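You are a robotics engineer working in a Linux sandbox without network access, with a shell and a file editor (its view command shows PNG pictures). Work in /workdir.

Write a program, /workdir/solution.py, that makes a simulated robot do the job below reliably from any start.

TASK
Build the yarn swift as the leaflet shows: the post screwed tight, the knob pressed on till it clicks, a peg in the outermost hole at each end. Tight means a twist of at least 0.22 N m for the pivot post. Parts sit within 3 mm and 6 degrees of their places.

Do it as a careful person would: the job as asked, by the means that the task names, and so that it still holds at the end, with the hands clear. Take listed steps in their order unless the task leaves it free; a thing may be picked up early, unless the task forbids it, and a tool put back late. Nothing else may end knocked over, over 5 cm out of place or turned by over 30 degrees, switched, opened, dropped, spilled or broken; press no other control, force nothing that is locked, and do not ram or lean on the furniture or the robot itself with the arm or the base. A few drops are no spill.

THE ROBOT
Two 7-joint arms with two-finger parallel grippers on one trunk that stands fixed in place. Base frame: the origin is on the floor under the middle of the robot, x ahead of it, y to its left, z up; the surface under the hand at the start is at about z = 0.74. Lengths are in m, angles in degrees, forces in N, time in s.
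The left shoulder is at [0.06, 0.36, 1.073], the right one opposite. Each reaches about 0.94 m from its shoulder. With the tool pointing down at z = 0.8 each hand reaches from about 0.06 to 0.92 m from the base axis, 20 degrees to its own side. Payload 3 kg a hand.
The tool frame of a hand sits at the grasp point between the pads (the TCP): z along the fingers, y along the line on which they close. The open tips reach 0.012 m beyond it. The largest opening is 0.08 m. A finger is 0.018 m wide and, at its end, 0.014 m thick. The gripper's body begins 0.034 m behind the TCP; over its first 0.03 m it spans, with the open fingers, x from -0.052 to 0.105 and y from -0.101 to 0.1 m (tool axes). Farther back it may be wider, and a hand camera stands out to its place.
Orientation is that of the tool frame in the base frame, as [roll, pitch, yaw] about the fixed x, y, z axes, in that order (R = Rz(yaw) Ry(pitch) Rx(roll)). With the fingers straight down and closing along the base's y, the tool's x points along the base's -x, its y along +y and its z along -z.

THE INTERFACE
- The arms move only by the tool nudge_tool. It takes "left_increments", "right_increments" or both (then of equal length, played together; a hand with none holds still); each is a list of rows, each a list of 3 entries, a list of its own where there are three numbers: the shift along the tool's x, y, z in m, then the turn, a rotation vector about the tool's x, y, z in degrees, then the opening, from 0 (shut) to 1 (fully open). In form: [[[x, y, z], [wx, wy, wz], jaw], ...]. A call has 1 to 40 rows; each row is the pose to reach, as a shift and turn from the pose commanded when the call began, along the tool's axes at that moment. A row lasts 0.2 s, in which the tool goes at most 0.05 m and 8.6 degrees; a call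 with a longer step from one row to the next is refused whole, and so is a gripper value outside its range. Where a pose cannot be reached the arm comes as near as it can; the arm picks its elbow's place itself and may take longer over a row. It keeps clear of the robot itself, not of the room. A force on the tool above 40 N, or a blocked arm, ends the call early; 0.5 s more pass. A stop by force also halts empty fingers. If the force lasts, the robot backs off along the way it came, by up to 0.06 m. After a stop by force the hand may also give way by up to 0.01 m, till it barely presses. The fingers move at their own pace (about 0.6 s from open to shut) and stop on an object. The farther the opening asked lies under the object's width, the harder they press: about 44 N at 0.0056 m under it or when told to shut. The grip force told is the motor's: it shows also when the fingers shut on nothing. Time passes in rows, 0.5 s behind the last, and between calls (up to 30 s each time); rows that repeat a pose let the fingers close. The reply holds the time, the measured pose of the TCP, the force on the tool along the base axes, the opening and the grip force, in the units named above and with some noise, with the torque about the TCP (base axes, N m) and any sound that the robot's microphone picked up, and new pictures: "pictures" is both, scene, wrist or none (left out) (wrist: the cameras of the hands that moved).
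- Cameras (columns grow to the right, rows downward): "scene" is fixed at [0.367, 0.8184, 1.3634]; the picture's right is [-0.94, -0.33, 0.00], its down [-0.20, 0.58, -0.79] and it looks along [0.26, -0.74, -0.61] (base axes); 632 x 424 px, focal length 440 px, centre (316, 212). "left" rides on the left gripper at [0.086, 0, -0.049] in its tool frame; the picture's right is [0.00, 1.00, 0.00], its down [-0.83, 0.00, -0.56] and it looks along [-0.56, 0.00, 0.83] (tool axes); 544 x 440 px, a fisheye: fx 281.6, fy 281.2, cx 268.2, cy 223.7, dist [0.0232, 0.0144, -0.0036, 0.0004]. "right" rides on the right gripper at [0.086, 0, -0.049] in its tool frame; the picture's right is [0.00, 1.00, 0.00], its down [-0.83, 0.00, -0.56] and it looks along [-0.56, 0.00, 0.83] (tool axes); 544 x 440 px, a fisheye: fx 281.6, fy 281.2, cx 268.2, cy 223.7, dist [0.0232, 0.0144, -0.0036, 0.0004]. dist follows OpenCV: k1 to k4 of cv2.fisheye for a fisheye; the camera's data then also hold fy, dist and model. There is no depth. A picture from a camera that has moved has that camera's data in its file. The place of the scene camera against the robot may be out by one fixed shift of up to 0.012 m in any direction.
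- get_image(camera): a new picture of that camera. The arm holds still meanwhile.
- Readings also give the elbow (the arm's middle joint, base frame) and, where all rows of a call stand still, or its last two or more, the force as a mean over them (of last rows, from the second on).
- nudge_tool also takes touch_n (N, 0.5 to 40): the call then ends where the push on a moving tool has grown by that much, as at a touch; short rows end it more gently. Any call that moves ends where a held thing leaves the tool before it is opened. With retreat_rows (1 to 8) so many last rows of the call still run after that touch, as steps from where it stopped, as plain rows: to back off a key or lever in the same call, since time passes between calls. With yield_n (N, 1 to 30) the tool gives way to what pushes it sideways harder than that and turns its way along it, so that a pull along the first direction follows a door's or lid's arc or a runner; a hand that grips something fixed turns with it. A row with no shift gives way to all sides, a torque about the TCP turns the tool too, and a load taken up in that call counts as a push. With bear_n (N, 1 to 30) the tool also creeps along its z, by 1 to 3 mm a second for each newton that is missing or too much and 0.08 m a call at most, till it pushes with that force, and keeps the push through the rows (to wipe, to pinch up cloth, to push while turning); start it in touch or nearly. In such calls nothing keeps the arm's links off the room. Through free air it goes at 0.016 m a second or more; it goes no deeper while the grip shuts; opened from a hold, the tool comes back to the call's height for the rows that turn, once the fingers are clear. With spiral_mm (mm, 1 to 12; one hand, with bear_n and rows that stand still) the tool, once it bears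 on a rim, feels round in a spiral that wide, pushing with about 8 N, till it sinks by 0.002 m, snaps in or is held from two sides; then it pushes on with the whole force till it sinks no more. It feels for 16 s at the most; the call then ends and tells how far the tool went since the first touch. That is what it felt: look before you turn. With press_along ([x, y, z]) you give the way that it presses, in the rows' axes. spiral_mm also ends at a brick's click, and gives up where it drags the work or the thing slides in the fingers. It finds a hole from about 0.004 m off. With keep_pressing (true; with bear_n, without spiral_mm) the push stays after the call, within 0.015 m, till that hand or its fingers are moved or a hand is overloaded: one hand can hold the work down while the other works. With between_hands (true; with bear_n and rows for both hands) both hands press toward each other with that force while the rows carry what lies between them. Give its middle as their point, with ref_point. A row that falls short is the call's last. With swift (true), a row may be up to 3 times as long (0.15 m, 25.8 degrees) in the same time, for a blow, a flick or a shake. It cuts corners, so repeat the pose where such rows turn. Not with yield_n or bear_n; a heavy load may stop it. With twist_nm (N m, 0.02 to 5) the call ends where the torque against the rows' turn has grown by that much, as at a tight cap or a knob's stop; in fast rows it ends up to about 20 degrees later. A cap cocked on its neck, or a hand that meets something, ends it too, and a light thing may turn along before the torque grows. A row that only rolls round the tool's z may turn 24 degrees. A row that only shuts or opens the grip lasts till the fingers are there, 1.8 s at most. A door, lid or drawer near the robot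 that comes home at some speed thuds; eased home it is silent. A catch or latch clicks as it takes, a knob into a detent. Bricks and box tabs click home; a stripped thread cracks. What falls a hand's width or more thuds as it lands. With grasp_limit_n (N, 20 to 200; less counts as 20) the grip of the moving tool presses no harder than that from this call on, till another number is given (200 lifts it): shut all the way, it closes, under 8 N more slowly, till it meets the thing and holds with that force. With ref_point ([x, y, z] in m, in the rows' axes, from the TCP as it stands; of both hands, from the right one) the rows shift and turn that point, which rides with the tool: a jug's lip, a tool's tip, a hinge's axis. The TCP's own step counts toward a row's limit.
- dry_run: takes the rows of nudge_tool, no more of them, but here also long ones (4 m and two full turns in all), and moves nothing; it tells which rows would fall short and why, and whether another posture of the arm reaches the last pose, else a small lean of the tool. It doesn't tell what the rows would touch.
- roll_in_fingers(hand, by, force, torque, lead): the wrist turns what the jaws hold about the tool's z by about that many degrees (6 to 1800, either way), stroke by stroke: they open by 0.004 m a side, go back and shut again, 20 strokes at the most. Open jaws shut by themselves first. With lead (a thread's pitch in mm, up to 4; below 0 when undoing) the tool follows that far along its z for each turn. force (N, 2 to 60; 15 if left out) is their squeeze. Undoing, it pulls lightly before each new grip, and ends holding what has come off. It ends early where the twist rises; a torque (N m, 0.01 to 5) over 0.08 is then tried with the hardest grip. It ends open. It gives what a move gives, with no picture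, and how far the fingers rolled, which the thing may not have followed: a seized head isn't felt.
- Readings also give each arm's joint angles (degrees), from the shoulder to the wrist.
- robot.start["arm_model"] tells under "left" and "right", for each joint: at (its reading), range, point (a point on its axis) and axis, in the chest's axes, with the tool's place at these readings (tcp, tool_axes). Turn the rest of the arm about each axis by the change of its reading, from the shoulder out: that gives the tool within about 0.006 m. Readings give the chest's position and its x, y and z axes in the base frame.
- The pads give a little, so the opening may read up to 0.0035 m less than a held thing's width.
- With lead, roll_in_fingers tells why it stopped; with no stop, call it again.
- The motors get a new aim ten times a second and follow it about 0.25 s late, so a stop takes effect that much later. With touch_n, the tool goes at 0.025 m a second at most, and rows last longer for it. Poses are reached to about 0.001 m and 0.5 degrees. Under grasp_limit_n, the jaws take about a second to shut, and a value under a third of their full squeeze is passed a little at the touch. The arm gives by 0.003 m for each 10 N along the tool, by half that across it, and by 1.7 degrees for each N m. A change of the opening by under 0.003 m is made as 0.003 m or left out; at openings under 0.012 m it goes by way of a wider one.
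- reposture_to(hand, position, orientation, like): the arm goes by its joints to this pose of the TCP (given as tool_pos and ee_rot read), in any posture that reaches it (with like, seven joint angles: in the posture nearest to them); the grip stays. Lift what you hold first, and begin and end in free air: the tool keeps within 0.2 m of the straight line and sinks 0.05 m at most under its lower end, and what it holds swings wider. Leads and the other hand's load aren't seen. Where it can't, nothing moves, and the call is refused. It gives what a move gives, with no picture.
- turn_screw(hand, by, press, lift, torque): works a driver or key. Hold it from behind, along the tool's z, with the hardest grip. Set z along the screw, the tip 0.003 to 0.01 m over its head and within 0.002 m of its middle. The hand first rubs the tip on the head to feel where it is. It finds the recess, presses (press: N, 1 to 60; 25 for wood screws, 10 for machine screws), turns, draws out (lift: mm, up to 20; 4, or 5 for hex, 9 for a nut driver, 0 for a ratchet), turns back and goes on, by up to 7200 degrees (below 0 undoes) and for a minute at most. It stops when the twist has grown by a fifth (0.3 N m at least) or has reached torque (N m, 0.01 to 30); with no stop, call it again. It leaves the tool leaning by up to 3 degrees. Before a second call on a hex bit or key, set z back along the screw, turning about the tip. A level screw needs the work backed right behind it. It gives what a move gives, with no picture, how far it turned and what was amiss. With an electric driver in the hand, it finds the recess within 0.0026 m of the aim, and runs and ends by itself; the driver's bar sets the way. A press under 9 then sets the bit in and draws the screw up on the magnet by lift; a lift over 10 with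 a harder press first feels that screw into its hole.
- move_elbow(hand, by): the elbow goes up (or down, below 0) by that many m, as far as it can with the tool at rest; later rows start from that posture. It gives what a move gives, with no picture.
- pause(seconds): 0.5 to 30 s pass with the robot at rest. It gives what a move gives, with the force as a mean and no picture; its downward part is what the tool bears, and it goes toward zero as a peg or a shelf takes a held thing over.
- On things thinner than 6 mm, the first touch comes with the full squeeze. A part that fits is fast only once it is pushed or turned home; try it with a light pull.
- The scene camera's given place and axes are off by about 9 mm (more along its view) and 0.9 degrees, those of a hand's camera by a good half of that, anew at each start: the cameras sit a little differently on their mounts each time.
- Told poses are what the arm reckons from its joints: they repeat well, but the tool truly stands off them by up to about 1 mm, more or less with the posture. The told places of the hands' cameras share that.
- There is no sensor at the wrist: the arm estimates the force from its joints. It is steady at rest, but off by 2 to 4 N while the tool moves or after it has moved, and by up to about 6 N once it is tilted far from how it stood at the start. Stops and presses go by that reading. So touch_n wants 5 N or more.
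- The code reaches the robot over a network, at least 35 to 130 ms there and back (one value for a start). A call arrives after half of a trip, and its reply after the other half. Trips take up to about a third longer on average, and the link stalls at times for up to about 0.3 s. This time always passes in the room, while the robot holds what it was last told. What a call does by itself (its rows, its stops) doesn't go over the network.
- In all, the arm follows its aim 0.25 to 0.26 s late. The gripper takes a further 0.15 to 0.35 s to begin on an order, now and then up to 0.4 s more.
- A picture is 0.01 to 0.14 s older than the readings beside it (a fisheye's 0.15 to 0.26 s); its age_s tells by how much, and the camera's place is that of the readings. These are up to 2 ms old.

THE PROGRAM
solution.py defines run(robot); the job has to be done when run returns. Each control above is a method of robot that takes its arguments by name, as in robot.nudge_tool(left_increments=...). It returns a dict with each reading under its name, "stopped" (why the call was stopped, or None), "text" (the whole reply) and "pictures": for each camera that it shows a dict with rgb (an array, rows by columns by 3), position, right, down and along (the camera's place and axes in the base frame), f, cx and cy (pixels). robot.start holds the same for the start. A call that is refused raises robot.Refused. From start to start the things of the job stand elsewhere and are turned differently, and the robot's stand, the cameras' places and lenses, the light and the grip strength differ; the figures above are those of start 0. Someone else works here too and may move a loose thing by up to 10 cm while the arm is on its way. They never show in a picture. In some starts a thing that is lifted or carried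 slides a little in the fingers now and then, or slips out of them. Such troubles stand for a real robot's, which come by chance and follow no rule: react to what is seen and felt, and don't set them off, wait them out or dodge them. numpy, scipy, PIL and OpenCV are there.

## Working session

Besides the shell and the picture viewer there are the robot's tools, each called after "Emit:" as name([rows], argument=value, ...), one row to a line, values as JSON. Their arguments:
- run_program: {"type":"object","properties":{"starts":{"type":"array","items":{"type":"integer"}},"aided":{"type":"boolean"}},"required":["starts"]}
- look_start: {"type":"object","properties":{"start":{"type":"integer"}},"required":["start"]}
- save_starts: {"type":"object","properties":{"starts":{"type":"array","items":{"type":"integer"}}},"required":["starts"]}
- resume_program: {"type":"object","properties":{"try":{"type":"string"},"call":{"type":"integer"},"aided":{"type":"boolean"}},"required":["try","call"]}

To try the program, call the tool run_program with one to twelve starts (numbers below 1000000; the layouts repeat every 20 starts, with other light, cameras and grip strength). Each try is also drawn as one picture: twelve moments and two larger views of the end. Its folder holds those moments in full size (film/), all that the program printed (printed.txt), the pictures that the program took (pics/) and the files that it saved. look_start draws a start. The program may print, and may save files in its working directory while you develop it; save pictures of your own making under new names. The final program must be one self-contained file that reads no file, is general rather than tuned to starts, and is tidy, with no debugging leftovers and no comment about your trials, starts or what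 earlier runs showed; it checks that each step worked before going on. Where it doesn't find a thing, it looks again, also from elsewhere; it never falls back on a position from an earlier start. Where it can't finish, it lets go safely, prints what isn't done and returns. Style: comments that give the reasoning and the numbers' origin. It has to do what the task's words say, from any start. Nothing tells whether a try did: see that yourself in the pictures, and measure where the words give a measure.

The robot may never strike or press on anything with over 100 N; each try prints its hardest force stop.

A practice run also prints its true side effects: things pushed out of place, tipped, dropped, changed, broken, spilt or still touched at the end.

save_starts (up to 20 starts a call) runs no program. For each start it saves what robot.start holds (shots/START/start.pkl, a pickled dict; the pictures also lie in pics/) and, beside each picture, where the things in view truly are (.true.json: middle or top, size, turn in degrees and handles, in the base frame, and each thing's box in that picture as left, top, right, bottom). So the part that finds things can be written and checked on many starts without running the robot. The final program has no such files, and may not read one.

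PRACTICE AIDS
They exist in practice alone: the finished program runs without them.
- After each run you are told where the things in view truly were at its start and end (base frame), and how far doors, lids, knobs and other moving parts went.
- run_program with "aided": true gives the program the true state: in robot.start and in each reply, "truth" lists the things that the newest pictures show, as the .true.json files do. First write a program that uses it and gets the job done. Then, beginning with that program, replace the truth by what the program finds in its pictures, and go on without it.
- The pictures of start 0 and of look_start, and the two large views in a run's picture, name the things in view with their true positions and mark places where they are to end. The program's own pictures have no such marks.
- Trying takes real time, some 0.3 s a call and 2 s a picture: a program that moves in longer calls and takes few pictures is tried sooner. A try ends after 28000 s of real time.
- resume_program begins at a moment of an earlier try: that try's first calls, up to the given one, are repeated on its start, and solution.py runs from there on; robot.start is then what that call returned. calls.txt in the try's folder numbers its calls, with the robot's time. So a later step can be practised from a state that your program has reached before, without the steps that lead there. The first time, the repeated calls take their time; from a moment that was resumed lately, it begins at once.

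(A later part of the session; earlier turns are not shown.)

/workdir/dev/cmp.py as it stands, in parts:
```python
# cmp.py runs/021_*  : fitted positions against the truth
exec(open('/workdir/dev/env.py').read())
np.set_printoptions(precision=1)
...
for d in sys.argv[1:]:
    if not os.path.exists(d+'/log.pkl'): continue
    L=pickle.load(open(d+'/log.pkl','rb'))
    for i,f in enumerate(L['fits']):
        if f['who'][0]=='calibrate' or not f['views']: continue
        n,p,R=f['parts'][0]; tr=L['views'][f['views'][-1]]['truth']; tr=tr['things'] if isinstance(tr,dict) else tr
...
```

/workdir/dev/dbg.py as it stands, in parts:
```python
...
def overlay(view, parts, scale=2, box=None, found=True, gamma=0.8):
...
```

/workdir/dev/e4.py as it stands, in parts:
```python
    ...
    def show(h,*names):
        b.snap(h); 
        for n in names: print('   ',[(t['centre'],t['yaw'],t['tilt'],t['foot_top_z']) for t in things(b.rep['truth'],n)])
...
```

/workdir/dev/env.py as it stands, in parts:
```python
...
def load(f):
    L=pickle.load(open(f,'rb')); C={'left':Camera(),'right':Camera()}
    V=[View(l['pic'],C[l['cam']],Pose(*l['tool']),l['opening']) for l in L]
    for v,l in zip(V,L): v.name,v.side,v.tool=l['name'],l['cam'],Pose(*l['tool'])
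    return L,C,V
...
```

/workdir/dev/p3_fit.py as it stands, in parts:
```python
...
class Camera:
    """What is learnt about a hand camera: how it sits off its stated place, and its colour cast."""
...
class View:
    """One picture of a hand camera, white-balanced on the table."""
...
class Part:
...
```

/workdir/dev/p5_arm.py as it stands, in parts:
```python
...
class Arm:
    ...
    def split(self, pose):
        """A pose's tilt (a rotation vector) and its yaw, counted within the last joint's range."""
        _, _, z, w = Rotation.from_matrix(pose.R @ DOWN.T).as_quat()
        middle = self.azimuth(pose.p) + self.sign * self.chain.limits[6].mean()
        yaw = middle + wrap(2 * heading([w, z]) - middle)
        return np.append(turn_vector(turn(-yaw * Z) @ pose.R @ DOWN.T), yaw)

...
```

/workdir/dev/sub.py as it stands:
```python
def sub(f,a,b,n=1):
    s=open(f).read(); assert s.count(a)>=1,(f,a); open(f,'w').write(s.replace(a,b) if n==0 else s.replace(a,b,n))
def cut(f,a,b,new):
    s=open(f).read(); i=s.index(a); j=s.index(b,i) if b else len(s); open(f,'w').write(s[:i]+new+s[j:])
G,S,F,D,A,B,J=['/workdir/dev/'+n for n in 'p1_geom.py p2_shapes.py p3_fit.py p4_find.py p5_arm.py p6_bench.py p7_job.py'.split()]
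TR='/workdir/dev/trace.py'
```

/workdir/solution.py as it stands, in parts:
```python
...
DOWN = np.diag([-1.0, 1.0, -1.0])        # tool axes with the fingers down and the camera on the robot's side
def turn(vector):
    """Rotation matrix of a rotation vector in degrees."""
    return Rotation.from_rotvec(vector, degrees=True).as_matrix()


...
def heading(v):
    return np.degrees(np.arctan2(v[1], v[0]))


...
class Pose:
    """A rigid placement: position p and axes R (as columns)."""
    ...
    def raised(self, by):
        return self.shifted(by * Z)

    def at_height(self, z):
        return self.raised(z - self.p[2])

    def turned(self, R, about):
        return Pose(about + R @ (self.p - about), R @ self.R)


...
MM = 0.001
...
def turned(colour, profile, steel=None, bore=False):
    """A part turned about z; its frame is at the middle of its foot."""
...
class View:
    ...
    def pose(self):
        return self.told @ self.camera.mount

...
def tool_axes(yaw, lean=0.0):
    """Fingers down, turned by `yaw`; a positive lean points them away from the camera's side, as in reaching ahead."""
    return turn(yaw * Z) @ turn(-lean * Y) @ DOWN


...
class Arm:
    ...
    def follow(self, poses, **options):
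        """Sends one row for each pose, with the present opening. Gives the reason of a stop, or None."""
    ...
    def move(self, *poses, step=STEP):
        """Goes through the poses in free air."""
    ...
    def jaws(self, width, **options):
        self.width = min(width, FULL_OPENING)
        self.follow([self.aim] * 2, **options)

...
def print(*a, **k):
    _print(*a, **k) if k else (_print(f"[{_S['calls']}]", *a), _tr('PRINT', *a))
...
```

```bash
cd /workdir; sed -i "s/if f\['who'\]\[0\]=='calibrate' or not f\['views'\]: continue/if f['who'][0]=='calibrate' or not f['views'] or f['parts'][0][0] not in NM: continue/" dev/cmp.py; python dev/cmp.py runs/021_* | grep -v start49
cat > dev/e10.py <<'E'

def run(robot):
    np.set_printoptions(precision=2, suppress=True)
    a = Arm(robot, 'left', [])
    def tr():
        t = robot.get_image(camera='left')['truth']; t = t['things'] if isinstance(t, dict) else t
        t = {x['name']: x for x in t}
        print('   post', t['pivot post']['centre'], t['pivot post']['yaw'], t['studded foot bar']['yaw'] if 'studded foot bar' in t else None); return np.array(t['pivot post']['centre'])
    old = a.note
    def note(r):
        a.T = np.array(r['left_wrist_torque']); return old(r)
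    a.note = note
    def still(n):
        a.follow([a.aim]*4); return f"{n} Tz {a.T[2]:.3f} F {a.force}"
    c = tr()
    def stroke(tool, w, sweep, step):
        a.width = w; a.move(tool); o = [still('open')]
        a.jaws(0); a.follow([a.aim.raised(-k * MM) for k in (1.5, 3, 4.5)]); o.append(still('pressed'))
        a.follow([a.aim.turned(turn(-x * Z), a.aim.p) for x in np.arange(0, sweep, step) + step]); o.append(f'{a.T[2]:.3f}'); o.append(still('turned'))
        a.jaws(w); o.append(still('opened')); print(*o, a.sounds, sep=' | ')
    tool = Pose([c[0], c[1], .833], tool_axes(60)); a.width = .02; a.move(a.aim.at_height(.96), tool.at_height(.96), tool.raised(.04)); a.move(tool, step=.005)
    for k in range(4):
        stroke(tool, .02, 30, 7.5); tr()
    a.move(a.aim.raised(.1)); c = tr()
    tool = Pose([c[0], c[1], .795], tool_axes(60, -45)); a.width = .046; a.move(tool.raised(.14), tool.raised(.05)); a.move(tool, step=.005)
    for k in range(3):
        stroke(tool, .046, 30, 2); tr()
E
cat dev/p[1-5]_*.py dev/e10.py > solution.py
```

```text
start40 63 check_grip KNOB [-1.8 -0.7  2. ] tilt 1 0
start40 65 check_grip KNOB [-2.  -0.8  2.1] tilt 0 0
start40 67 check_grip KNOB [-1.6 -0.6  2.1] tilt 0 0
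start40 79 check_grip PEG [-2.2 -1.6  1.1] tilt 3 0
start40 88 pick PEG [-10.1 -90.2 -13.6] tilt 3 0
start40 95 track_arms POST [ 1.1  1.9 -1.7] tilt 0 0
start41 44 check_grip UPPER_ARM [ 2.7 -3.  -0.4] tilt 0 180
start41 46 check_grip UPPER_ARM [ 3.  -3.5  0.2] tilt 0 180
start41 51 check_grip KNOB [-2.5  1.   2.7] tilt 0 0
start41 53 check_grip KNOB [-2.2  1.1  3. ] tilt 0 0
start41 55 check_grip KNOB [-2.5  1.1  2.8] tilt 0 0
start41 72 check_grip PEG [-1.9 -1.1  2. ] tilt 1 0
start42 66 check_grip COLLAR [-0.1 -2.   2.6] tilt 2 0
start42 91 check_grip KNOB [-2.3  0.5  2. ] tilt 2 0
start42 93 check_grip KNOB [-1.7  1.4  2.2] tilt 1 3
start42 95 check_grip KNOB [-1.9  0.4  1.7] tilt 2 5
start42 120 sits PEG [-1.3  2.   2. ] tilt 1 0
start47 89 settle COLLAR [-1.1  0.5  2.9] tilt 22 0
start47 90 pick COLLAR [-0.8  1.6  2.2] tilt 23 0
start47 112 check_grip KNOB [-1.7  0.9  1.7] tilt 0 0
start47 139 track_arms POST [ 1.7  0.  -1.9] tilt 0 0
start48 45 settle COLLAR [-1.2  0.4  3. ] tilt 23 0
start48 46 pick COLLAR [-0.7  1.8  2.3] tilt 24 0
start48 75 track_arms POST [ 1.  -1.9 -1.4] tilt 0 0
start48 86 track_arms POST [ 2.5 -0.6 -1.2] tilt 0 0
start50 37 post_rise POST [ 1.4 -1.2 -2.3] tilt 1 0
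start58 11 check_grip POST [-5.9  2.2  5.5] tilt 3 0
start58 13 check_grip POST [-8.1  2.3  8.1] tilt 1 3
start58 47 settle COLLAR [-0.2 -0.1  3.7] tilt 26 0
start58 48 pick COLLAR [-0.2 -0.1  3.7] tilt 26 0
start58 50 settle COLLAR [-0.3  0.2  4.2] tilt 28 0
start58 51 pick COLLAR [-1.   1.3  3.6] tilt 28 0
start58 58 check_grip LOWER_ARM [ 0.7 -2.6 -0.1] tilt 3 3
start58 69 check_grip KNOB [-1.3 -0.2  2.3] tilt 1 0
start58 71 check_grip KNOB [-1.2  0.2  2.3] tilt 1 3
start58 81 track_arms POST [-1.1 -2.5 -0.7] tilt 0 0
start58 82 track_arms POST [-1.  -2.3 -0.5] tilt 0 0
start58 97 track_arms POST [ 2.4 -0.5 -1. ] tilt 0 0
start59 6 check_grip CROSS_FOOT [-5.7 -4.2  1.7] tilt 0 0
start59 12 check_grip CROSS_FOOT [4.2 1.1 1.7] tilt 0 0
start59 14 check_grip CROSS_FOOT [3.8 0.6 2.1] tilt 0 0
start59 69 check_grip KNOB [-1.1 -0.3  2.3] tilt 1 0
start59 70 track_arms POST [ 2.2 -1.3 -1.3] tilt 0 0
start59 71 check_grip KNOB [-0.9 -0.4  2.6] tilt 0 1
start59 72 track_arms POST [ 2.4 -1.  -1.3] tilt 0 0
start59 73 check_grip KNOB [-1.7 -0.7  2.2] tilt 0 0
start59 74 track_arms POST [ 2.2 -0.7 -1.3] tilt 0 0
start59 79 pick PEG [ 1.6  0.2 -2.8] tilt 3 0
start59 88 track_arms POST [ 1.2 -2.6 -0.9] tilt 0 0
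start59 97 check_grip PEG [-2.  -0.3  1.8] tilt 2 0
start59 98 track_arms POST [ 2.4 -0.3 -1.1] tilt 0 0
start59 99 track_arms POST [ 2.2  0.  -1.4] tilt 0 0
('check_grip', 'COLLAR') 11 mean [-0.2  0.3 -0.4] sd [0.7 0.4 0.8]
('check_grip', 'CROSS_FOOT') 13 mean [ 0.2  0.4 -0.2] sd [3.2 0.8 1.5]
('check_grip', 'KNOB') 19 mean [ 1.7  0.1 -2. ] sd [0.6 0.6 0.7]
('check_grip', 'LOWER_ARM') 7 mean [-0.4  0.1 -0.3] sd [1.3 0.5 0.5]
('check_grip', 'PEG') 28 mean [ 0.8  0.1 -0.4] sd [0.7 0.6 0.9]
('check_grip', 'POST') 11 mean [ 0.6  0.3 -0.8] sd [1.8 0.6 1.6]
('check_grip', 'UPPER_ARM') 12 mean [-1.   0.  -0.2] sd [1.6 0.6 0.6]
('pick', 'COLLAR') 9 mean [-0.5  0.  -1.3] sd [0.7 0.6 1.7]
('pick', 'CROSS_FOOT') 16 mean [0.7 0.2 0.4] sd [2.  0.6 1.8]
('pick', 'KNOB') 7 mean [ 0.2 -0.3 -0.7] sd [0.4 0.4 0.2]
('pick', 'LOWER_ARM') 8 mean [-0.  -0.2  0. ] sd [0.6 0.6 0.6]
('pick', 'PEG') 28 mean [0.2 0.1 0.3] sd [0.8 0.6 0.8]
('pick', 'POST') 11 mean [-0.  -0.1 -0.3] sd [0.4 0.4 0.2]
('pick', 'STUD_BAR') 6 mean [-0.4  0.1  0.2] sd [0.9 0.4 0.5]
('pick', 'UPPER_ARM') 7 mean [-0.1  0.1 -0.1] sd [0.5 0.7 0.3]
('post_rise', 'POST') 85 mean [-0.1 -0.1  0.1] sd [0.6 0.6 0.5]
('post_rise', 'STUD_BAR') 85 mean [-0.2 -0.4  0.1] sd [0.6 0.6 0.4]
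('settle', 'COLLAR') 7 mean [-0.   0.3 -1.9] sd [0.2 0.6 1.8]
('settle', 'CROSS_FOOT') 16 mean [-0.2 -0.2  0.5] sd [0.5 0.5 1.7]
('settle', 'LOWER_ARM') 11 mean [-0.2 -0.4 -0.1] sd [0.6 0.9 0.6]
('settle', 'STUD_BAR') 6 mean [-0.3  0.   0.3] sd [0.6 0.5 0.2]
('settle', 'UPPER_ARM') 7 mean [-0.3 -0.9  0. ] sd [0.6 0.5 0.4]
('sits', 'COLLAR') 7 mean [-0.6  0.1  0.2] sd [0.5 0.7 0.2]
('sits', 'CROSS_FOOT') 10 mean [ 1.  -0.   0.5] sd [0.4 0.7 0.5]
('sits', 'KNOB') 14 mean [-0.5 -0.3  0.4] sd [0.5 0.6 0.4]
('sits', 'LOWER_ARM') 7 mean [ 0.1  0.  -0.5] sd [0.7 0.6 0.4]
('sits', 'PEG') 29 mean [ 0.5  0.1 -0.6] sd [0.6 0.4 0.7]
('sits', 'POST') 10 mean [ 0.2 -0.  -0.4] sd [0.7 0.5 0.4]
('sits', 'UPPER_ARM') 7 mean [ 0.3 -0.2  0. ] sd [0.2 0.5 0.3]
('track_arms', 'POST') 111 mean [-0.6 -0.4  0.6] sd [0.9 0.9 0.5]
('track_foot', 'STUD_BAR') 300 mean [-0.1 -0.2 -0.1] sd [0.5 0.8 0.5]
```

Emit:
resume_program(try="021_start42", call=315, aided=true)

```text
start 42: the program crashed; ended at 726 s after 2 calls; force stops 1, the hardest at 43 N; side effects: none; picture: runs/022_start42/film.png
truly, at the start (base frame, m): studded foot bar middle [0.583, 0.006, 0.758], turned -111.0 degrees; cross foot middle [0.458, 0.194, 0.759], turned -93.0 degrees; bearing collar middle [0.414, -0.24, 0.751], turned -74.0 degrees; notched arm middle [0.592, 0.493, 0.749], turned -6.0 degrees; notched arm middle [0.562, 0.337, 0.762], turned -6.0 degrees; yarn peg middle [0.556, -0.191, 0.803], turned -74.0 degrees; yarn peg middle [0.569, -0.234, 0.803], turned -74.0 degrees; yarn peg middle [0.581, -0.277, 0.803], turned -74.0 degrees; yarn peg middle [0.594, -0.321, 0.803], turned -74.0 degrees; pivot post middle [0.51, -0.337, 0.792], turned -74.0 degrees; axle knob middle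 [0.431, -0.298, 0.76], turned -74.0 degrees; blue peg tray middle [0.498, -0.278, 0.751], turned -74.0 degrees; blue arm tray middle [0.562, 0.333, 0.746], turned -96.0 degrees
truly, at the end (base frame, m): studded foot bar middle [0.569, 0.022, 0.758], turned -107.0 degrees; cross foot middle [0.569, 0.022, 0.752], turned -17.0 degrees; bearing collar middle [0.414, -0.24, 0.751], turned -74.0 degrees; notched arm middle [0.592, 0.493, 0.749], turned -6.0 degrees; notched arm middle [0.562, 0.337, 0.762], turned -6.0 degrees; yarn peg middle [0.556, -0.191, 0.803], turned -74.0 degrees; yarn peg middle [0.569, -0.234, 0.803], turned -74.0 degrees; yarn peg middle [0.581, -0.277, 0.803], turned -74.0 degrees; pivot post middle [0.569, 0.022, 0.81], turned -53.0 degrees; axle knob middle [0.431, -0.298, 0.76], turned -74.0 degrees; blue peg tray middle [0.498, -0.278, 0.751], turned -74.0 degrees; yarn swift leaflet middle [0.919, 0.003, 0.873], turned -90.0 degrees; blue arm tray middle [0.562, 0.333, 0.746], turned -96.0 degrees
   post [0.569, 0.022, 0.81] -53.0 -107.0
Traceback (most recent call last):
  File "solution.py", line 781, in run
    tool = Pose([c[0], c[1], .833], tool_axes(60)); a.width = .02; a.move(a.aim.at_height(.96), tool.at_height(.96), tool.raised(.04)); a.move(tool, step=.005)
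                                                                   ~~~~~~^^^^^^^^^^^^^^^^^^^^^^^^^^^^^^^^^^^^^^^^^^^^^^^^^^^^^^^^^^^^^
  File "solution.py", line 752, in move
    raise Setback(f"the {self.side} hand did not get to its place ({stopped or 'it fell short'})")
<run_path>.Setback: the left hand did not get to its place (stopped in row 19 (right hand): the force on the tool passed its limit at 43 N (the readings are from after the stop) (hand on the other arm); the commanded pose is now the measured one)
```

```bash
cd /workdir; python - <<'E'
exec(open('dev/sub.py').read())
sub('dev/e10.py',"    c = tr()\n","    c = tr(); r = Arm(robot, 'right', []); r.move(r.aim.at_height(1.06), Pose([.42, -.46, 1.06], DOWN))\n")
E
cat dev/p[1-5]_*.py dev/e10.py > solution.py
```

```text
(no output)
```

Emit:
resume_program(try="021_start42", call=315, aided=true)

```text
start 42: the program ran to its end; ended at 840 s after 78 calls; force stops 0; side effects: none; picture: runs/023_start42/film.png
truly, at the start (base frame, m): studded foot bar middle [0.583, 0.006, 0.758], turned -111.0 degrees; cross foot middle [0.458, 0.194, 0.759], turned -93.0 degrees; bearing collar middle [0.414, -0.24, 0.751], turned -74.0 degrees; notched arm middle [0.592, 0.493, 0.749], turned -6.0 degrees; notched arm middle [0.562, 0.337, 0.762], turned -6.0 degrees; yarn peg middle [0.556, -0.191, 0.803], turned -74.0 degrees; yarn peg middle [0.569, -0.234, 0.803], turned -74.0 degrees; yarn peg middle [0.581, -0.277, 0.803], turned -74.0 degrees; yarn peg middle [0.594, -0.321, 0.803], turned -74.0 degrees; pivot post middle [0.51, -0.337, 0.792], turned -74.0 degrees; axle knob middle [0.431, -0.298, 0.76], turned -74.0 degrees; blue peg tray middle [0.498, -0.278, 0.751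], turned -74.0 degrees; blue arm tray middle [0.562, 0.333, 0.746], turned -96.0 degrees
truly, at the end (base frame, m): studded foot bar middle [0.573, 0.022, 0.758], turned -152.0 degrees; cross foot middle [0.573, 0.022, 0.752], turned -63.0 degrees; bearing collar middle [0.414, -0.24, 0.751], turned -74.0 degrees; notched arm middle [0.592, 0.493, 0.749], turned -6.0 degrees; notched arm middle [0.562, 0.337, 0.762], turned -6.0 degrees; yarn peg middle [0.556, -0.191, 0.803], turned -74.0 degrees; yarn peg middle [0.569, -0.234, 0.803], turned -74.0 degrees; yarn peg middle [0.581, -0.277, 0.803], turned -74.0 degrees; yarn peg middle [0.594, -0.321, 0.803], turned -74.0 degrees; pivot post middle [0.573, 0.022, 0.81], turned -114.0 degrees; axle knob middle [0.431, -0.298, 0.76], turned -74.0 degrees; blue peg tray middle [0.498, -0.278, 0.751], turned -74.0 degrees; blue arm tray middle [0.562, 0.333, 0.746], turned -96.0 degrees; yarn swift leaflet middle [0.919, 0.003, 0.873], turned -90.0 degrees
   post [0.569, 0.022, 0.81] -53.0 -107.0
open Tz -0.020 F [-0.9  0.2  0.7] | pressed Tz -0.110 F [-3.5  1.9  8.8] | 0.080 | turned Tz -0.050 F [-1.5  1.4  9.4] | opened Tz -0.040 F [ 0.4 -0.9  0.3] | []
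   post [0.57, 0.022, 0.81] -54.0 -107.0
open Tz 0.010 F [ 0.6 -1.   0.2] | pressed Tz -0.110 F [-3.9  1.6 10.3] | 0.210 | turned Tz 0.070 F [-3.7  1.6  9.6] | opened Tz 0.070 F [-1.3 -0.3  1.2] | []
   post [0.57, 0.022, 0.81] -55.0 -107.0
open Tz -0.140 F [-0.4 -0.7 -0.1] | pressed Tz -0.130 F [-3.6  2.5  8.6] | 0.070 | turned Tz -0.050 F [-2.9  2.4  7.8] | opened Tz -0.060 F [ 0.5 -0.1 -0.7] | []
   post [0.57, 0.022, 0.81] -55.0 -107.0
open Tz -0.140 F [ 0.5 -0.1 -0.4] | pressed Tz -0.170 F [-3.8  1.9  7.4] | 0.080 | turned Tz -0.060 F [ 1.5 -0.9  5.9] | opened Tz -0.040 F [ 0.4 -0.9 -1.1] | []
   post [0.571, 0.022, 0.81] -56.0 -109.0
   post [0.571, 0.022, 0.81] -56.0 -109.0
open Tz -0.350 F [ 0.9 -2.2 -0.5] | pressed Tz -0.240 F [-3.2 -0.6 13.3] | 0.490 | turned Tz 0.180 F [2.4 0.8 5.4] | opened Tz -0.010 F [-1.2  0.  -0.4] | []
   post [0.573, 0.023, 0.81] -81.0 -120.0
open Tz -0.290 F [ 0.8 -1.7 -0.9] | pressed Tz -0.270 F [-4.   1.1 13.5] | 0.150 | turned Tz 0.130 F [ 1.7 -0.5  6.8] | opened Tz -0.240 F [ 0.1 -0.2 -1.3] | []
   post [0.573, 0.022, 0.81] -99.0 -137.0
open Tz -0.270 F [ 0.6 -1.8 -0.4] | pressed Tz -0.410 F [-2.2 -0.8 11. ] | 0.410 | turned Tz 0.250 F [ 0.  -0.6  7.8] | opened Tz -0.220 F [-1.1 -1.5 -1.1] | []
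   post [0.573, 0.022, 0.81] -114.0 -152.0
```

```bash
cd /workdir; python - <<'E'
exec(open('dev/sub.py').read())
cut('dev/e10.py',"    def stroke(",None,'''    tool = Pose([c[0], c[1], .795], tool_axes(60, -45)); a.width = .046; a.move(tool.raised(.2), tool.raised(.05))
    for closed in 0, 1:
        a.move(tool.raised(.03)); a.move(tool, step=.005)
        if closed: a.jaws(0)
        a.follow([a.aim.raised(-k * MM) for k in (2, 4, 6)]); print(still('pressed'))
        for k in range(12 if closed else 6):
            a.follow([a.aim.turned(turn(-x * Z), a.aim.p) for x in (1.25, 2.5)]); t = a.T[2]
            print(f'{t:.2f}', still(''), f'{heading(a.pose.R[:,1]) - heading(a.aim.R[:,1]):.2f}', end='')
            tr() if closed else print()
    a.jaws(.046); print(still('opened')); tr()
''')
E
cat dev/p[1-5]_*.py dev/e10.py > solution.py
```

```text
(no output)
```

Emit:
resume_program(try="021_start42", call=315, aided=true)

```text
start 42: the program ran to its end; ended at 793 s after 63 calls; force stops 0; side effects: none; picture: runs/024_start42/film.png
truly, at the start (base frame, m): studded foot bar middle [0.583, 0.006, 0.758], turned -111.0 degrees; cross foot middle [0.458, 0.194, 0.759], turned -93.0 degrees; bearing collar middle [0.414, -0.24, 0.751], turned -74.0 degrees; notched arm middle [0.592, 0.493, 0.749], turned -6.0 degrees; notched arm middle [0.562, 0.337, 0.762], turned -6.0 degrees; yarn peg middle [0.556, -0.191, 0.803], turned -74.0 degrees; yarn peg middle [0.569, -0.234, 0.803], turned -74.0 degrees; yarn peg middle [0.581, -0.277, 0.803], turned -74.0 degrees; yarn peg middle [0.594, -0.321, 0.803], turned -74.0 degrees; pivot post middle [0.51, -0.337, 0.792], turned -74.0 degrees; axle knob middle [0.431, -0.298,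 0.76], turned -74.0 degrees; blue peg tray middle [0.498, -0.278, 0.751], turned -74.0 degrees; blue arm tray middle [0.562, 0.333, 0.746], turned -96.0 degrees
truly, at the end (base frame, m): studded foot bar middle [0.572, 0.022, 0.758], turned -113.0 degrees; cross foot middle [0.572, 0.022, 0.752], turned -23.0 degrees; bearing collar middle [0.414, -0.24, 0.751], turned -74.0 degrees; notched arm middle [0.592, 0.493, 0.749], turned -6.0 degrees; notched arm middle [0.562, 0.337, 0.762], turned -6.0 degrees; yarn peg middle [0.556, -0.191, 0.803], turned -74.0 degrees; yarn peg middle [0.569, -0.234, 0.803], turned -74.0 degrees; yarn peg middle [0.581, -0.277, 0.803], turned -74.0 degrees; yarn peg middle [0.594, -0.321, 0.803], turned -74.0 degrees; pivot post middle [0.572, 0.022, 0.81], turned -75.0 degrees; axle knob middle [0.431, -0.298, 0.76], turned -74.0 degrees; blue peg tray middle [0.498, -0.278, 0.751], turned -74.0 degrees; blue arm tray middle [0.562, 0.333, 0.746], turned -96.0 degrees; yarn swift leaflet middle [0.919, 0.003, 0.873], turned -90.0 degrees
   post [0.569, 0.022, 0.81] -53.0 -107.0
pressed Tz -0.270 F [ 2.1 -2.  -0.4]
-0.24  Tz -0.240 F [ 1.3 -1.5 -0.1] 0.20
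-0.23  Tz -0.230 F [-0.5 -2.4 -0.7] 0.20
-0.25  Tz -0.260 F [ 0.4 -1.2 -1.1] 0.17
-0.29  Tz -0.290 F [ 1.  -1.8 -0.3] 0.17
-0.21  Tz -0.200 F [ 0.  -0.6 -0.7] 0.03
-0.16  Tz -0.090 F [-0.4 -1.2 -0.8] 0.10
pressed Tz -0.260 F [-3.3  0.1 13.2]
0.06  Tz -0.290 F [-5.5  1.8 14.9] 0.38   post [0.569, 0.022, 0.81] -55.0 -107.0
0.06  Tz 0.050 F [-5.3  2.1 15. ] 0.75   post [0.57, 0.022, 0.81] -57.0 -107.0
0.25  Tz 0.270 F [-4.5  0.8 14.5] 0.75   post [0.57, 0.022, 0.81] -60.0 -107.0
0.40  Tz 0.180 F [-1.3  0.1 12.6] 0.95   post [0.571, 0.022, 0.81] -62.0 -108.0
0.59  Tz 0.410 F [-1.8 -1.  11.5] 1.22   post [0.571, 0.022, 0.81] -64.0 -108.0
0.54  Tz 0.530 F [-1.   0.1 11. ] 1.35   post [0.571, 0.022, 0.81] -66.0 -108.0
0.73  Tz 0.350 F [ 0.5 -1.   9.5] 1.19   post [0.572, 0.022, 0.81] -68.0 -109.0
0.65  Tz -0.010 F [ 0.9  0.1 11.5] 1.22   post [0.572, 0.022, 0.81] -70.0 -109.0
0.27  Tz 0.500 F [ 0.9  0.4 10.3] 0.98   post [0.572, 0.022, 0.81] -72.0 -111.0
0.43  Tz 0.330 F [ 3.2 -0.6  9.6] 1.49   post [0.572, 0.022, 0.81] -73.0 -111.0
0.33  Tz 0.380 F [ 3.7 -0.6  8.1] 1.26   post [0.572, 0.022, 0.81] -74.0 -112.0
0.34  Tz 0.160 F [ 5.9 -0.9  9.5] 0.99   post [0.572, 0.022, 0.81] -75.0 -113.0
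opened Tz -0.170 F [ 1.  -2.  -1.8]
   post [0.572, 0.022, 0.81] -75.0 -113.0
```

```bash
cd /workdir
cat > dev/runlib.py <<'E'
exec(open('/workdir/dev/env.py').read())
np.set_printoptions(precision=1)
class Run:
    def __init__(s,d):
        s.d=d=d if os.path.isdir(d) else glob.glob(f'/workdir/runs/{d}*')[0] if '_' in d else sorted(glob.glob(f'/workdir/runs/*start{d}/log.pkl'))[-1][:-8]
        s.L=L=pickle.load(open(d+'/log.pkl','rb')); s.C={}; s.fits=L['fits']
        for k,(p,R,t) in L['cams'].items():
            c=s.C[k]=Camera(); c.mount,c.tint,c.calibrated=Pose(p,R),t,True
    def view(s,i):
        l=s.L['views'][i]; pic=dict(l['pic']); pic['rgb']=cv2.imdecode(pic['rgb'],1)
        v=View(pic,s.C[l['cam']],Pose(*l['tool']),l['opening']); v.tool=Pose(*l['tool']); v.id=i; v.opening=l['opening']
        t=l['truth']; v.truth=t['things'] if isinstance(t,dict) else t
        return v
    def parts(s,i): return [Part(globals()[n],Pose(p,R),n) for n,p,R in s.fits[i]['parts']]
def label(im,t):
    im=np.ascontiguousarray(im); cv2.putText(im,str(t),(4,16),0,.55,(255,255,255),2); return im
def save(ims,cols=3,f='/workdir/v/s.png'):
    h=max(i.shape[0] for i in ims); w=max(i.shape[1] for i in ims); cols=min(cols,len(ims))
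    out=np.zeros((-(-len(ims)//cols)*h,cols*w,3),np.uint8)
    for k,i in enumerate(ims): out[k//cols*h:k//cols*h+i.shape[0],k%cols*w:k%cols*w+i.shape[1]]=i
    cv2.imwrite(f,out[...,::-1])
E
cat > dev/show.py <<'E'
# show.py start:fit start:vN ...
exec(open('/workdir/dev/runlib.py').read())
ims=[]; sc=float(os.environ.get('SC',1))
for a in sys.argv[1:]:
    d,i=a.split(':'); r=Run(d)
    for i in i.split(','):
        if i[0]=='v': ims.append(label(overlay(r.view(int(i[1:])),[],sc),d+':'+i))
        else: ims.append(label(overlay(r.view(r.fits[int(i)]['views'][-1]),r.parts(int(i)),sc),d+':'+i))
save(ims,int(os.environ.get('COLS',3)))
E
SC=1.2 python dev/show.py 58:11 59:6,12 41:44,51 58:48; sed -n '/calibrate \[(/,$p' runs/021_start49/trace.txt | grep -vE "^     (PEG|KNOB|POST|COLL|UPP|LOW|ARM|LEA)" | head -34 | cut -c1-200
```

```text
[45 t106 c76] calibrate [(array([-3.6, -4.9, -4.7]), array([-0.2,  0.5,  0.1])), (array([-1.7, -2.1,  1.5]), array([ 0.1, -0.2,  0.3]))]
[51 t152 c76] fit#4 settle<pick [20, 21] True CROSS_FOOT [458.  302.7 775.3] y20.7 up[-0.  0.] 0.99
[51 t152 c76] choose_grip cross foot cost 0.6 left [33.  0. -5.] y180.0 up[0. 0.] firm True
[53 t155 c76] fit#5 pick<add [22] True CROSS_FOOT [457.7 303.  775.6] y20.7 up[-0.1 -0. ] 1.00
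[55 t160 c76] reach_down err [ 0.5  0.2 -0.1]
[57 t164 c76] take cross foot at [488.5 314.7 770.6] y-159.3 up[0. 0.] opening 35.7 grip [33.5 -0.  -5.1] y180.0 up[-0.1 -0.1] j [-14.9  17.1  17.1 148.9 -19.1  15.3  40.6]
[58 t165 c77] nudge_tool ['stopped in row 6 (left hand): the held thing left the tool; the commanded pose is now the measured one'] stopped in row 6 (left hand): the held thing left the tool; the comm
[58 t165 c77] PRINT crossing the foot bars: the left hand did not get to its place (stopped in row 6 (left hand): the held thing left the tool; the commanded pose is now the measured one)
[78 t198 c97] identify 
     STUD_BAR [478.7 104.5 762.4] y79.0 up[ 0.2 -0.1]
     CROSS_FOOT [474.8 257.4 759.1] y16.9 up[-0.   0.5]
[83 t229 c97] fit#6 settle<pick [31, 32] True CROSS_FOOT [475.  257.2 758.8] y16.8 up[ 0.  -0.5] 0.71
[83 t229 c106] choose_grip cross foot cost 14.3 left [33.   0.   8.5] y180.0 up[0. 0.] firm False
[85 t242 c107] fit#7 pick<add [33] True CROSS_FOOT [470.3 255.8 759.2] y16.9 up[ 0.1 -0.5] 0.71
[87 t246 c107] reach_down err [0.  0.2 0.1]
[89 t250 c107] take cross foot at [501.9 265.4 767.7] y-163.1 up[-0.  0.] opening 35.5 grip [33.1 -0.2  8.6] y179.7 up[-0.1 -0. ] j [-14.9  20.6  22.4 144.4 -25.9  18.1  47.6]
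[95 t263 c111] sink short 0.3 lag 0.3 err [0.1 0.2] [582.9 183.6 769.9] y-103.1 up[-0.1  0. ] j [  6.2  32.6  11.  124.6 -14.5  24.  105.7] F [ 0.  -0.3 -0.3]
[101 t278 c112] fit#8 settle<pick [34, 35] True CROSS_FOOT [576.2 155.7 759.2] y76.9 up[-0.9  0.3] 0.78
[101 t278 c112] choose_grip cross foot cost 1.3 left [33.  0. -3.] y180.0 up[0. 0.] firm True
[103 t282 c112] fit#9 pick<add [36] True CROSS_FOOT [575.3 151.1 759.2] y77.0 up[-0.7  0.6] 0.73
[105 t286 c112] reach_down err [-0.2 -0.6  0.4]
[107 t290 c112] take cross foot at [582.7 183.3 756.2] y-103.0 up[ 0. -0.] opening 35.8 grip [32.6 -0.  -2.7] y179.9 up[0.2 0.1] j [  8.8  30.8   8.9 125.1 -10.5  24.9 103. ]
[109 t294 c113] fit#10 check_grip<g [37] True CROSS_FOOT [474.  146.1 812.5] y-10.9 up[ 0.4 -0.3] 0.71
[109 t294 c113] check_grip opening 35.8 grip [45.2  0.2 -2.5] y-179.9 up[-0.2 -0. ]
[109 t294 c113] fit#11 track_foot<track [37] True STUD_BAR [478.8 105.  762.3] y79.1 up[-0.  -0.1] 0.99
[113 t300 c113] sink short 21.7 lag 5.1 err [ 1.3 -0.3] [524.5  96.  781.3] y169.2 up[ 0.2 -0. ] j [  3.   31.6  23.6 127.8 -29.1  25.5  39.2] F [-1.1  2.  11.2]
[116 t304 c113] fit#12 check_grip<g [38] True CROSS_FOOT [488.3 143.3 825.1] y-11.0 up[15.5 -3. ] 0.87
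[116 t304 c113] check_grip opening 35.8 grip [ 42.8  -0.  -16.2] y-179.8 up[-16.1   0. ]
[116 t304 c113] fit#13 track_foot<track [38] True STUD_BAR [479.3 109.4 762.7] y79.2 up[-0. -0.] 0.77
[118 t312 c113] sink short 27.8 lag 3.2 err [0.8 0.4] [437.3 118.1 786.3] y-10.6 up[-15.1   2.6] j [ -36.    49.5   61.9  132.1  -52.2   52.9 -125.1] F [-1.9  2.6 11.3]
[121 t315 c114] fit#14 check_grip<g [39] False CROSS_FOOT [472.3  69.9 811.1] y169.1 up[0.2 0. ] 0.00
[121 t315 c114] PRINT crossing the foot bars: the cross foot does not show in the fingers
[129 t330 c116] sink short 0.9 lag 0.9 err [ 0.3 -0.6] [352.   98.2 758.4] y-70.7 up[-5.5 15.6] j [ -27.5   52.1   63.   139.1  -70.7   61.  -158.1] F [-1.3 -0.1  1.3]
[151 t376 c135] identify 
```

View /workdir/v/s.png

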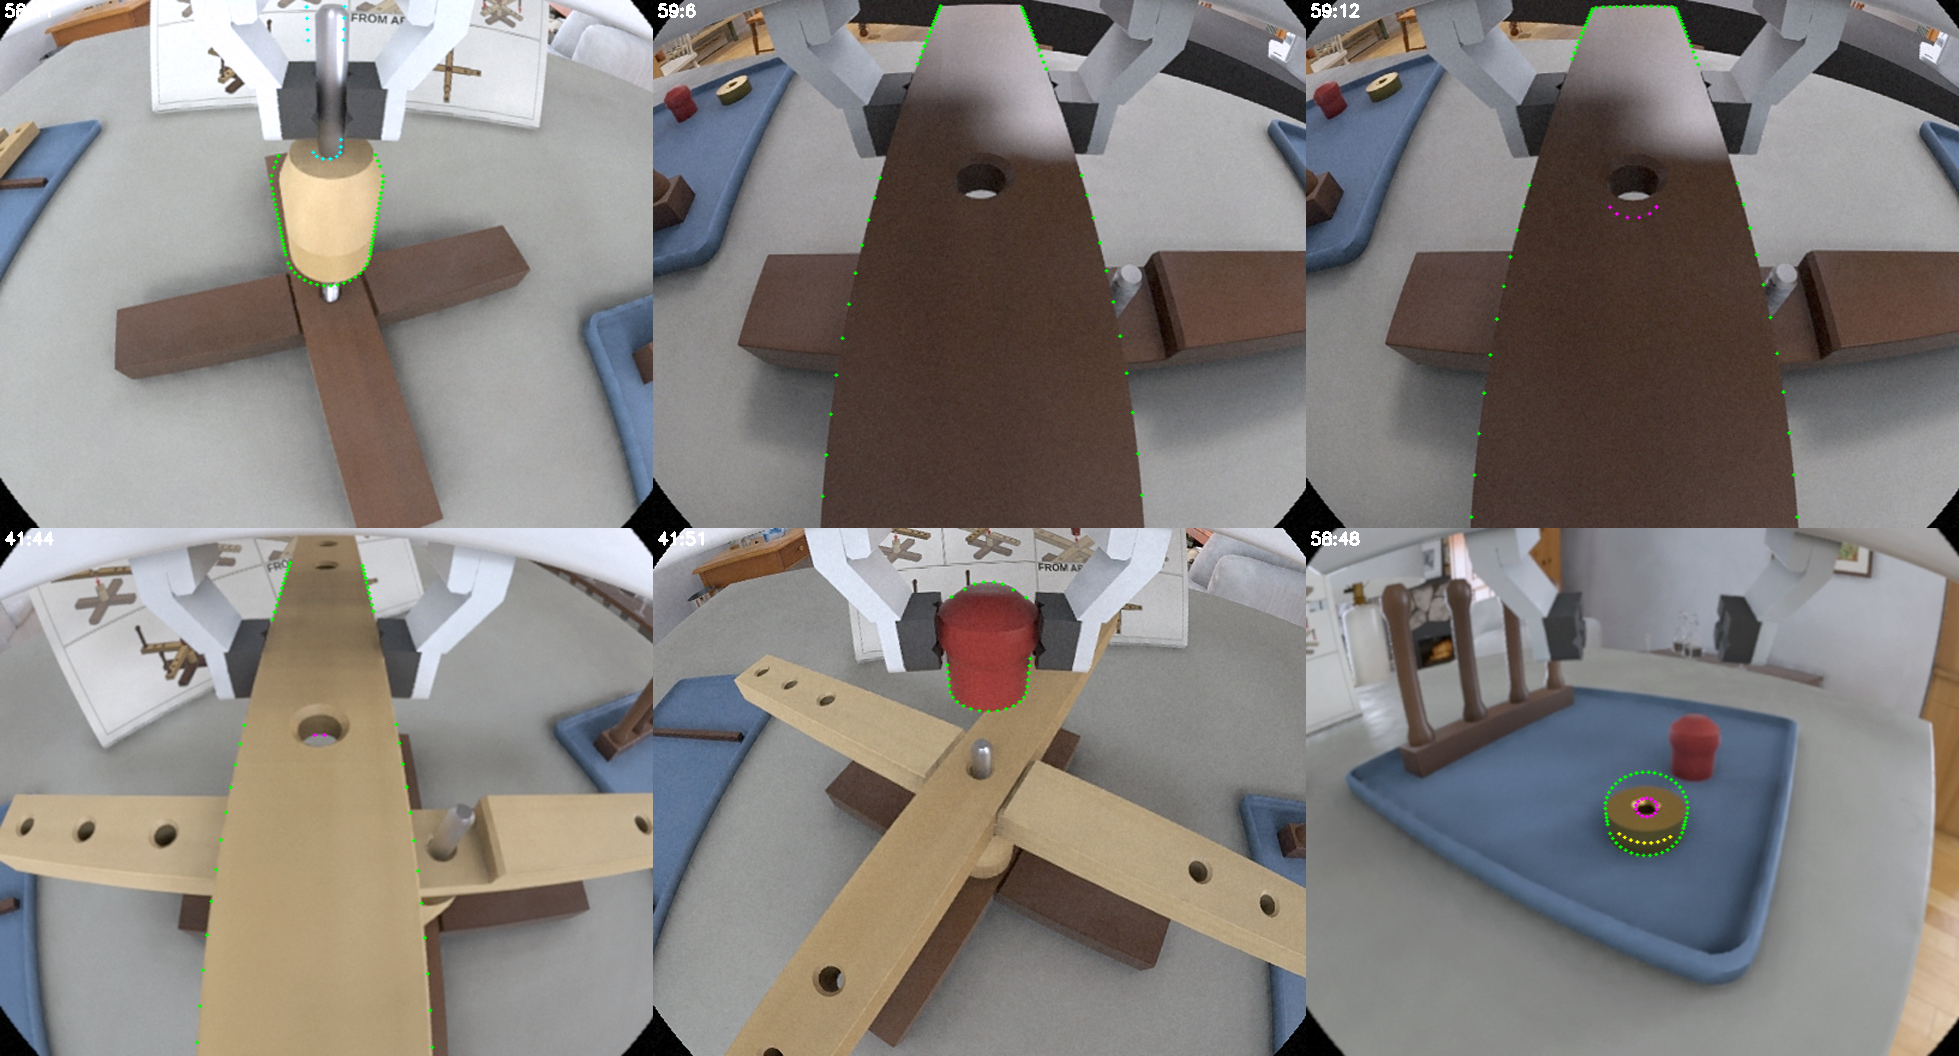

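```bash
cd /workdir; python - <<'E'
exec(open('/workdir/dev/runlib.py').read())
r=Run('49')
for i in 22,31,35,37,38,39:
    print(i,[{k:t[k] for k in ('centre','yaw','tilt','foot_top_z')} for t in r.view(i).truth if t['name']=='cross foot'])
E
python dev/show.py 49:v21,v22,v31,v32,v33,v37; sed -n '/calibrate \[(/,$p' runs/021_start59/trace.txt | head -10 | cut -c1-200;  grep -B12 "putting on the upper arm" runs/021_start59/trace.txt | cut -c1-200 | tail -3; grep -A8 "putting on the upper arm" runs/021_start59/trace.txt | grep ARM
```

```text
22 [{'centre': [0.458, 0.303, 0.764], 'yaw': -159.0, 'tilt': 0, 'foot_top_z': [0.753, 0.776]}]
31 []
35 [{'centre': [0.576, 0.156, 0.751], 'yaw': -103.0, 'tilt': 180, 'foot_top_z': [0.74, 0.763]}]
37 [{'centre': [0.491, 0.143, 0.805], 'yaw': 169.0, 'tilt': 180, 'foot_top_z': [0.793, 0.817]}]
38 [{'centre': [0.504, 0.141, 0.812], 'yaw': 169.0, 'tilt': 164, 'foot_top_z': [0.768, 0.856]}]
39 [{'centre': [0.454, 0.074, 0.807], 'yaw': -11.0, 'tilt': 171, 'foot_top_z': [0.778, 0.836]}]
[45 t102 c76] calibrate [(array([-0.3,  3.5,  7.8]), array([-0.2,  0.1,  0.5])), (array([-0.7,  0.6, -0.1]), array([ 0.1, -0.1, -0.7]))]
[51 t147 c76] fit#4 settle<pick [20, 21] True CROSS_FOOT [418.5 199.7 771.2] y-67.9 up[ 1.7 -3.3] 1.00
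[51 t147 c77] choose_grip cross foot cost 0.7 left [33.  0. -5.] y180.0 up[0. 0.] firm True
[53 t152 c77] fit#5 pick<add [22] True CROSS_FOOT [418.8 199.2 771.3] y-68.0 up[ 1.6 -3.3] 1.00
[55 t156 c77] reach_down err [0.1 0.1 0.6]
[57 t159 c77] take cross foot at [431.  169.  764.1] y112.0 up[-1.6  3.3] opening 35.7 grip [32.8  0.1 -4.3] y-179.8 up[0.2 0.1] j [  1.2  18.1  21.6 148.5 -28.6  19.6 -18.4]
[59 t163 c77] fit#6 check_grip<g [23] True CROSS_FOOT [583.3  87.9 813.2] y-150.6 up[-0.   0.4] 0.63
[59 t163 c77] check_grip opening 35.7 grip [25.8  0.4 -4.9] y-179.9 up[0.3 0.1]
[59 t163 c77] fit#7 track_foot<track [23] True STUD_BAR [570.2 126.3 764.1] y-61.0 up[-0.   0.1] 0.76
[59 t163 c77] PRINT crossing the foot bars: the cross foot cannot be put on as it is held
[320 t693 c123] sits lower arm True goal [572.1 125.2 843. ] y-57.7 up[0. 0.]
[320 t693 c123] fit#55 settle<pick [] False UPPER_ARM [299.4 320.4 770.8] y23.4 up[ 0.1 -0.4] 0.00
[320 t693 c123] PRINT putting on the upper arm: the upper arm is not where it was
     UPPER_ARM [472.4 394.7 771.4] y23.3 up[-0.3  0.2]
     LOWER_ARM [571.9 125.7 843. ] y122.4 up[0. 0.]
```

View /workdir/v/s.png

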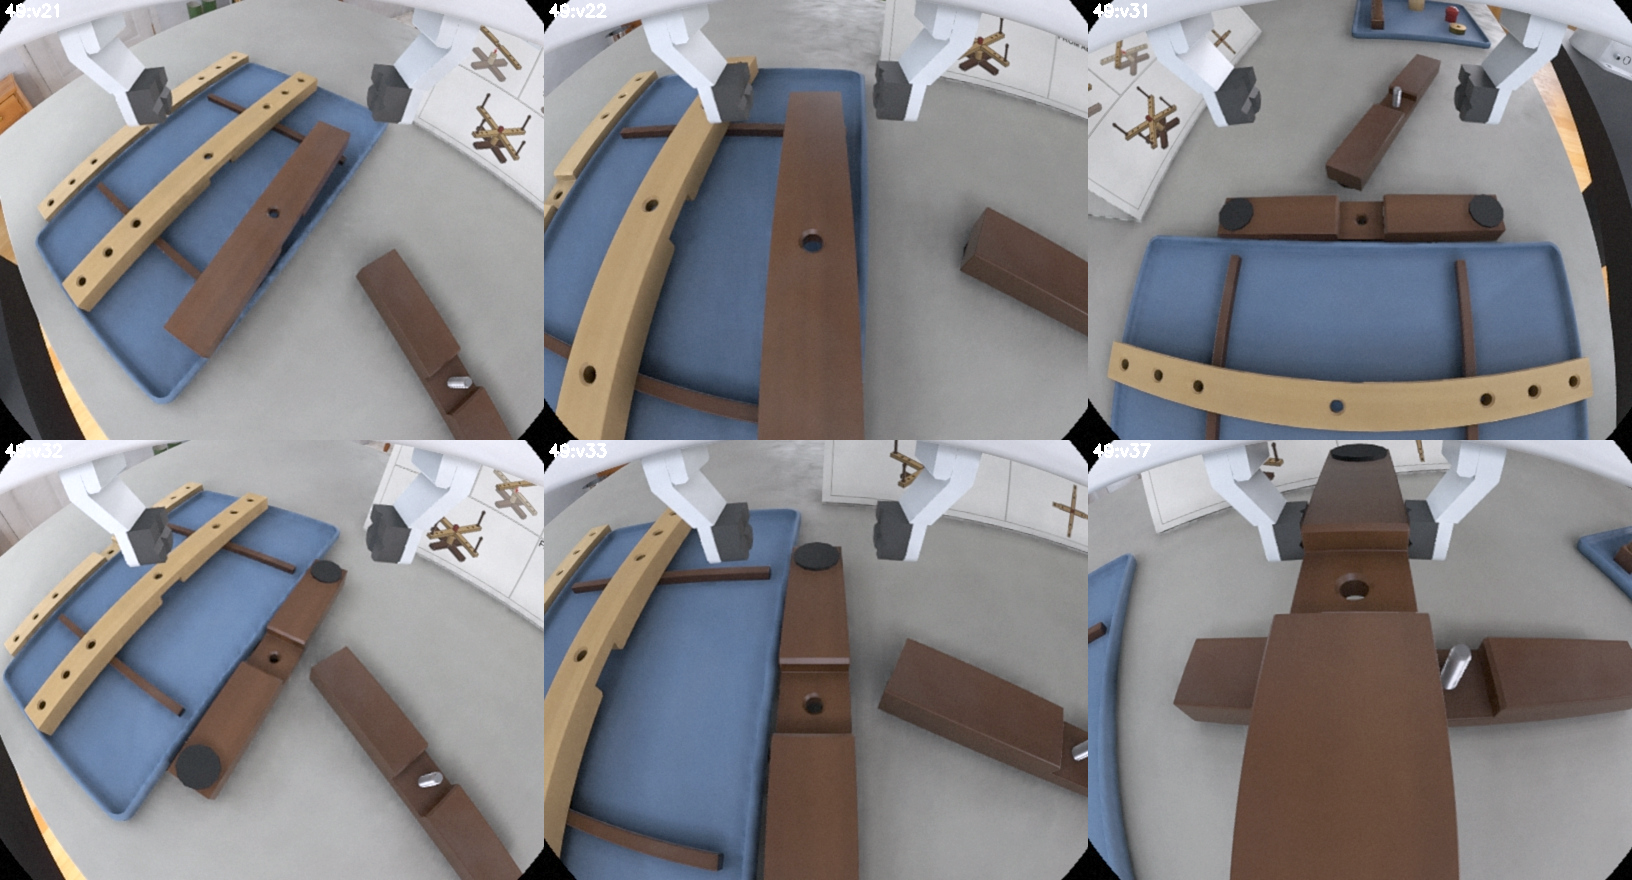

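```bash
cd /workdir; grep -B1 -A1 "standing the post on the stud" runs/021_start58/trace.txt | cut -c1-300; grep -h "out of reach\|reposture\|heard" runs/021_*/trace.txt | cut -d']' -f2- | cut -c1-170 | sed 's/[0-9.]\+/N/g' | sort | uniq -c; grep -h " j \[" runs/021_*/trace.txt | sed 's/.* j \[//; s/\].*//' | awk '{a=$3<0?-$3:$3; h[int(a/10)]++} END{for(k=0;k<9;k++)printf "%d:%d ",k*10,h[k]}'; echo; grep -h "sink" runs/021_*/trace.txt | awk '{print int($6+0.5)}' | sort -n | uniq -c | tr '\n' ' '
```

```text
[84 t210 c80] fit#14 track_foot<track [27] True STUD_BAR [631.2  17.1 762.5] y-78.9 up[-0.   0.1] 0.98 0.94
[85 t213 c80] PRINT standing the post on the stud: the right hand did not get to its place (it fell short)
[87 t216 c80] PRINT standing the post on the stud: the right hand did not get to its place (it fell short)
[93 t226 c81] sink short 11.5 lag 5.6 err [-0.1 -0.1] [493.  134.4 811.6] y176.6 up[-3.7  0.2] j [ 13.   50.   40.5  97.7 -36.9  49.5  72.6] F [-3.5 -2.5 10.6]
      1  nudge_tool ['heard: pop'] None
      8  nudge_tool ['heard: snap'] None
     11  nudge_tool ['left hand out of reach, approached as far as the arm can: row N (row N: the arm is stretched; short by N m and N degrees)'] None
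0:65 10:50 20:56 30:27 40:11 50:4 60:2 70:0 80:0 
     26 0      43 1      13 2       2 3       6 4       2 12       2 13       4 14       2 15       4 16       2 21       5 22       3 23       1 25       1 27       4 28       1 35       2 43       1 45 
```

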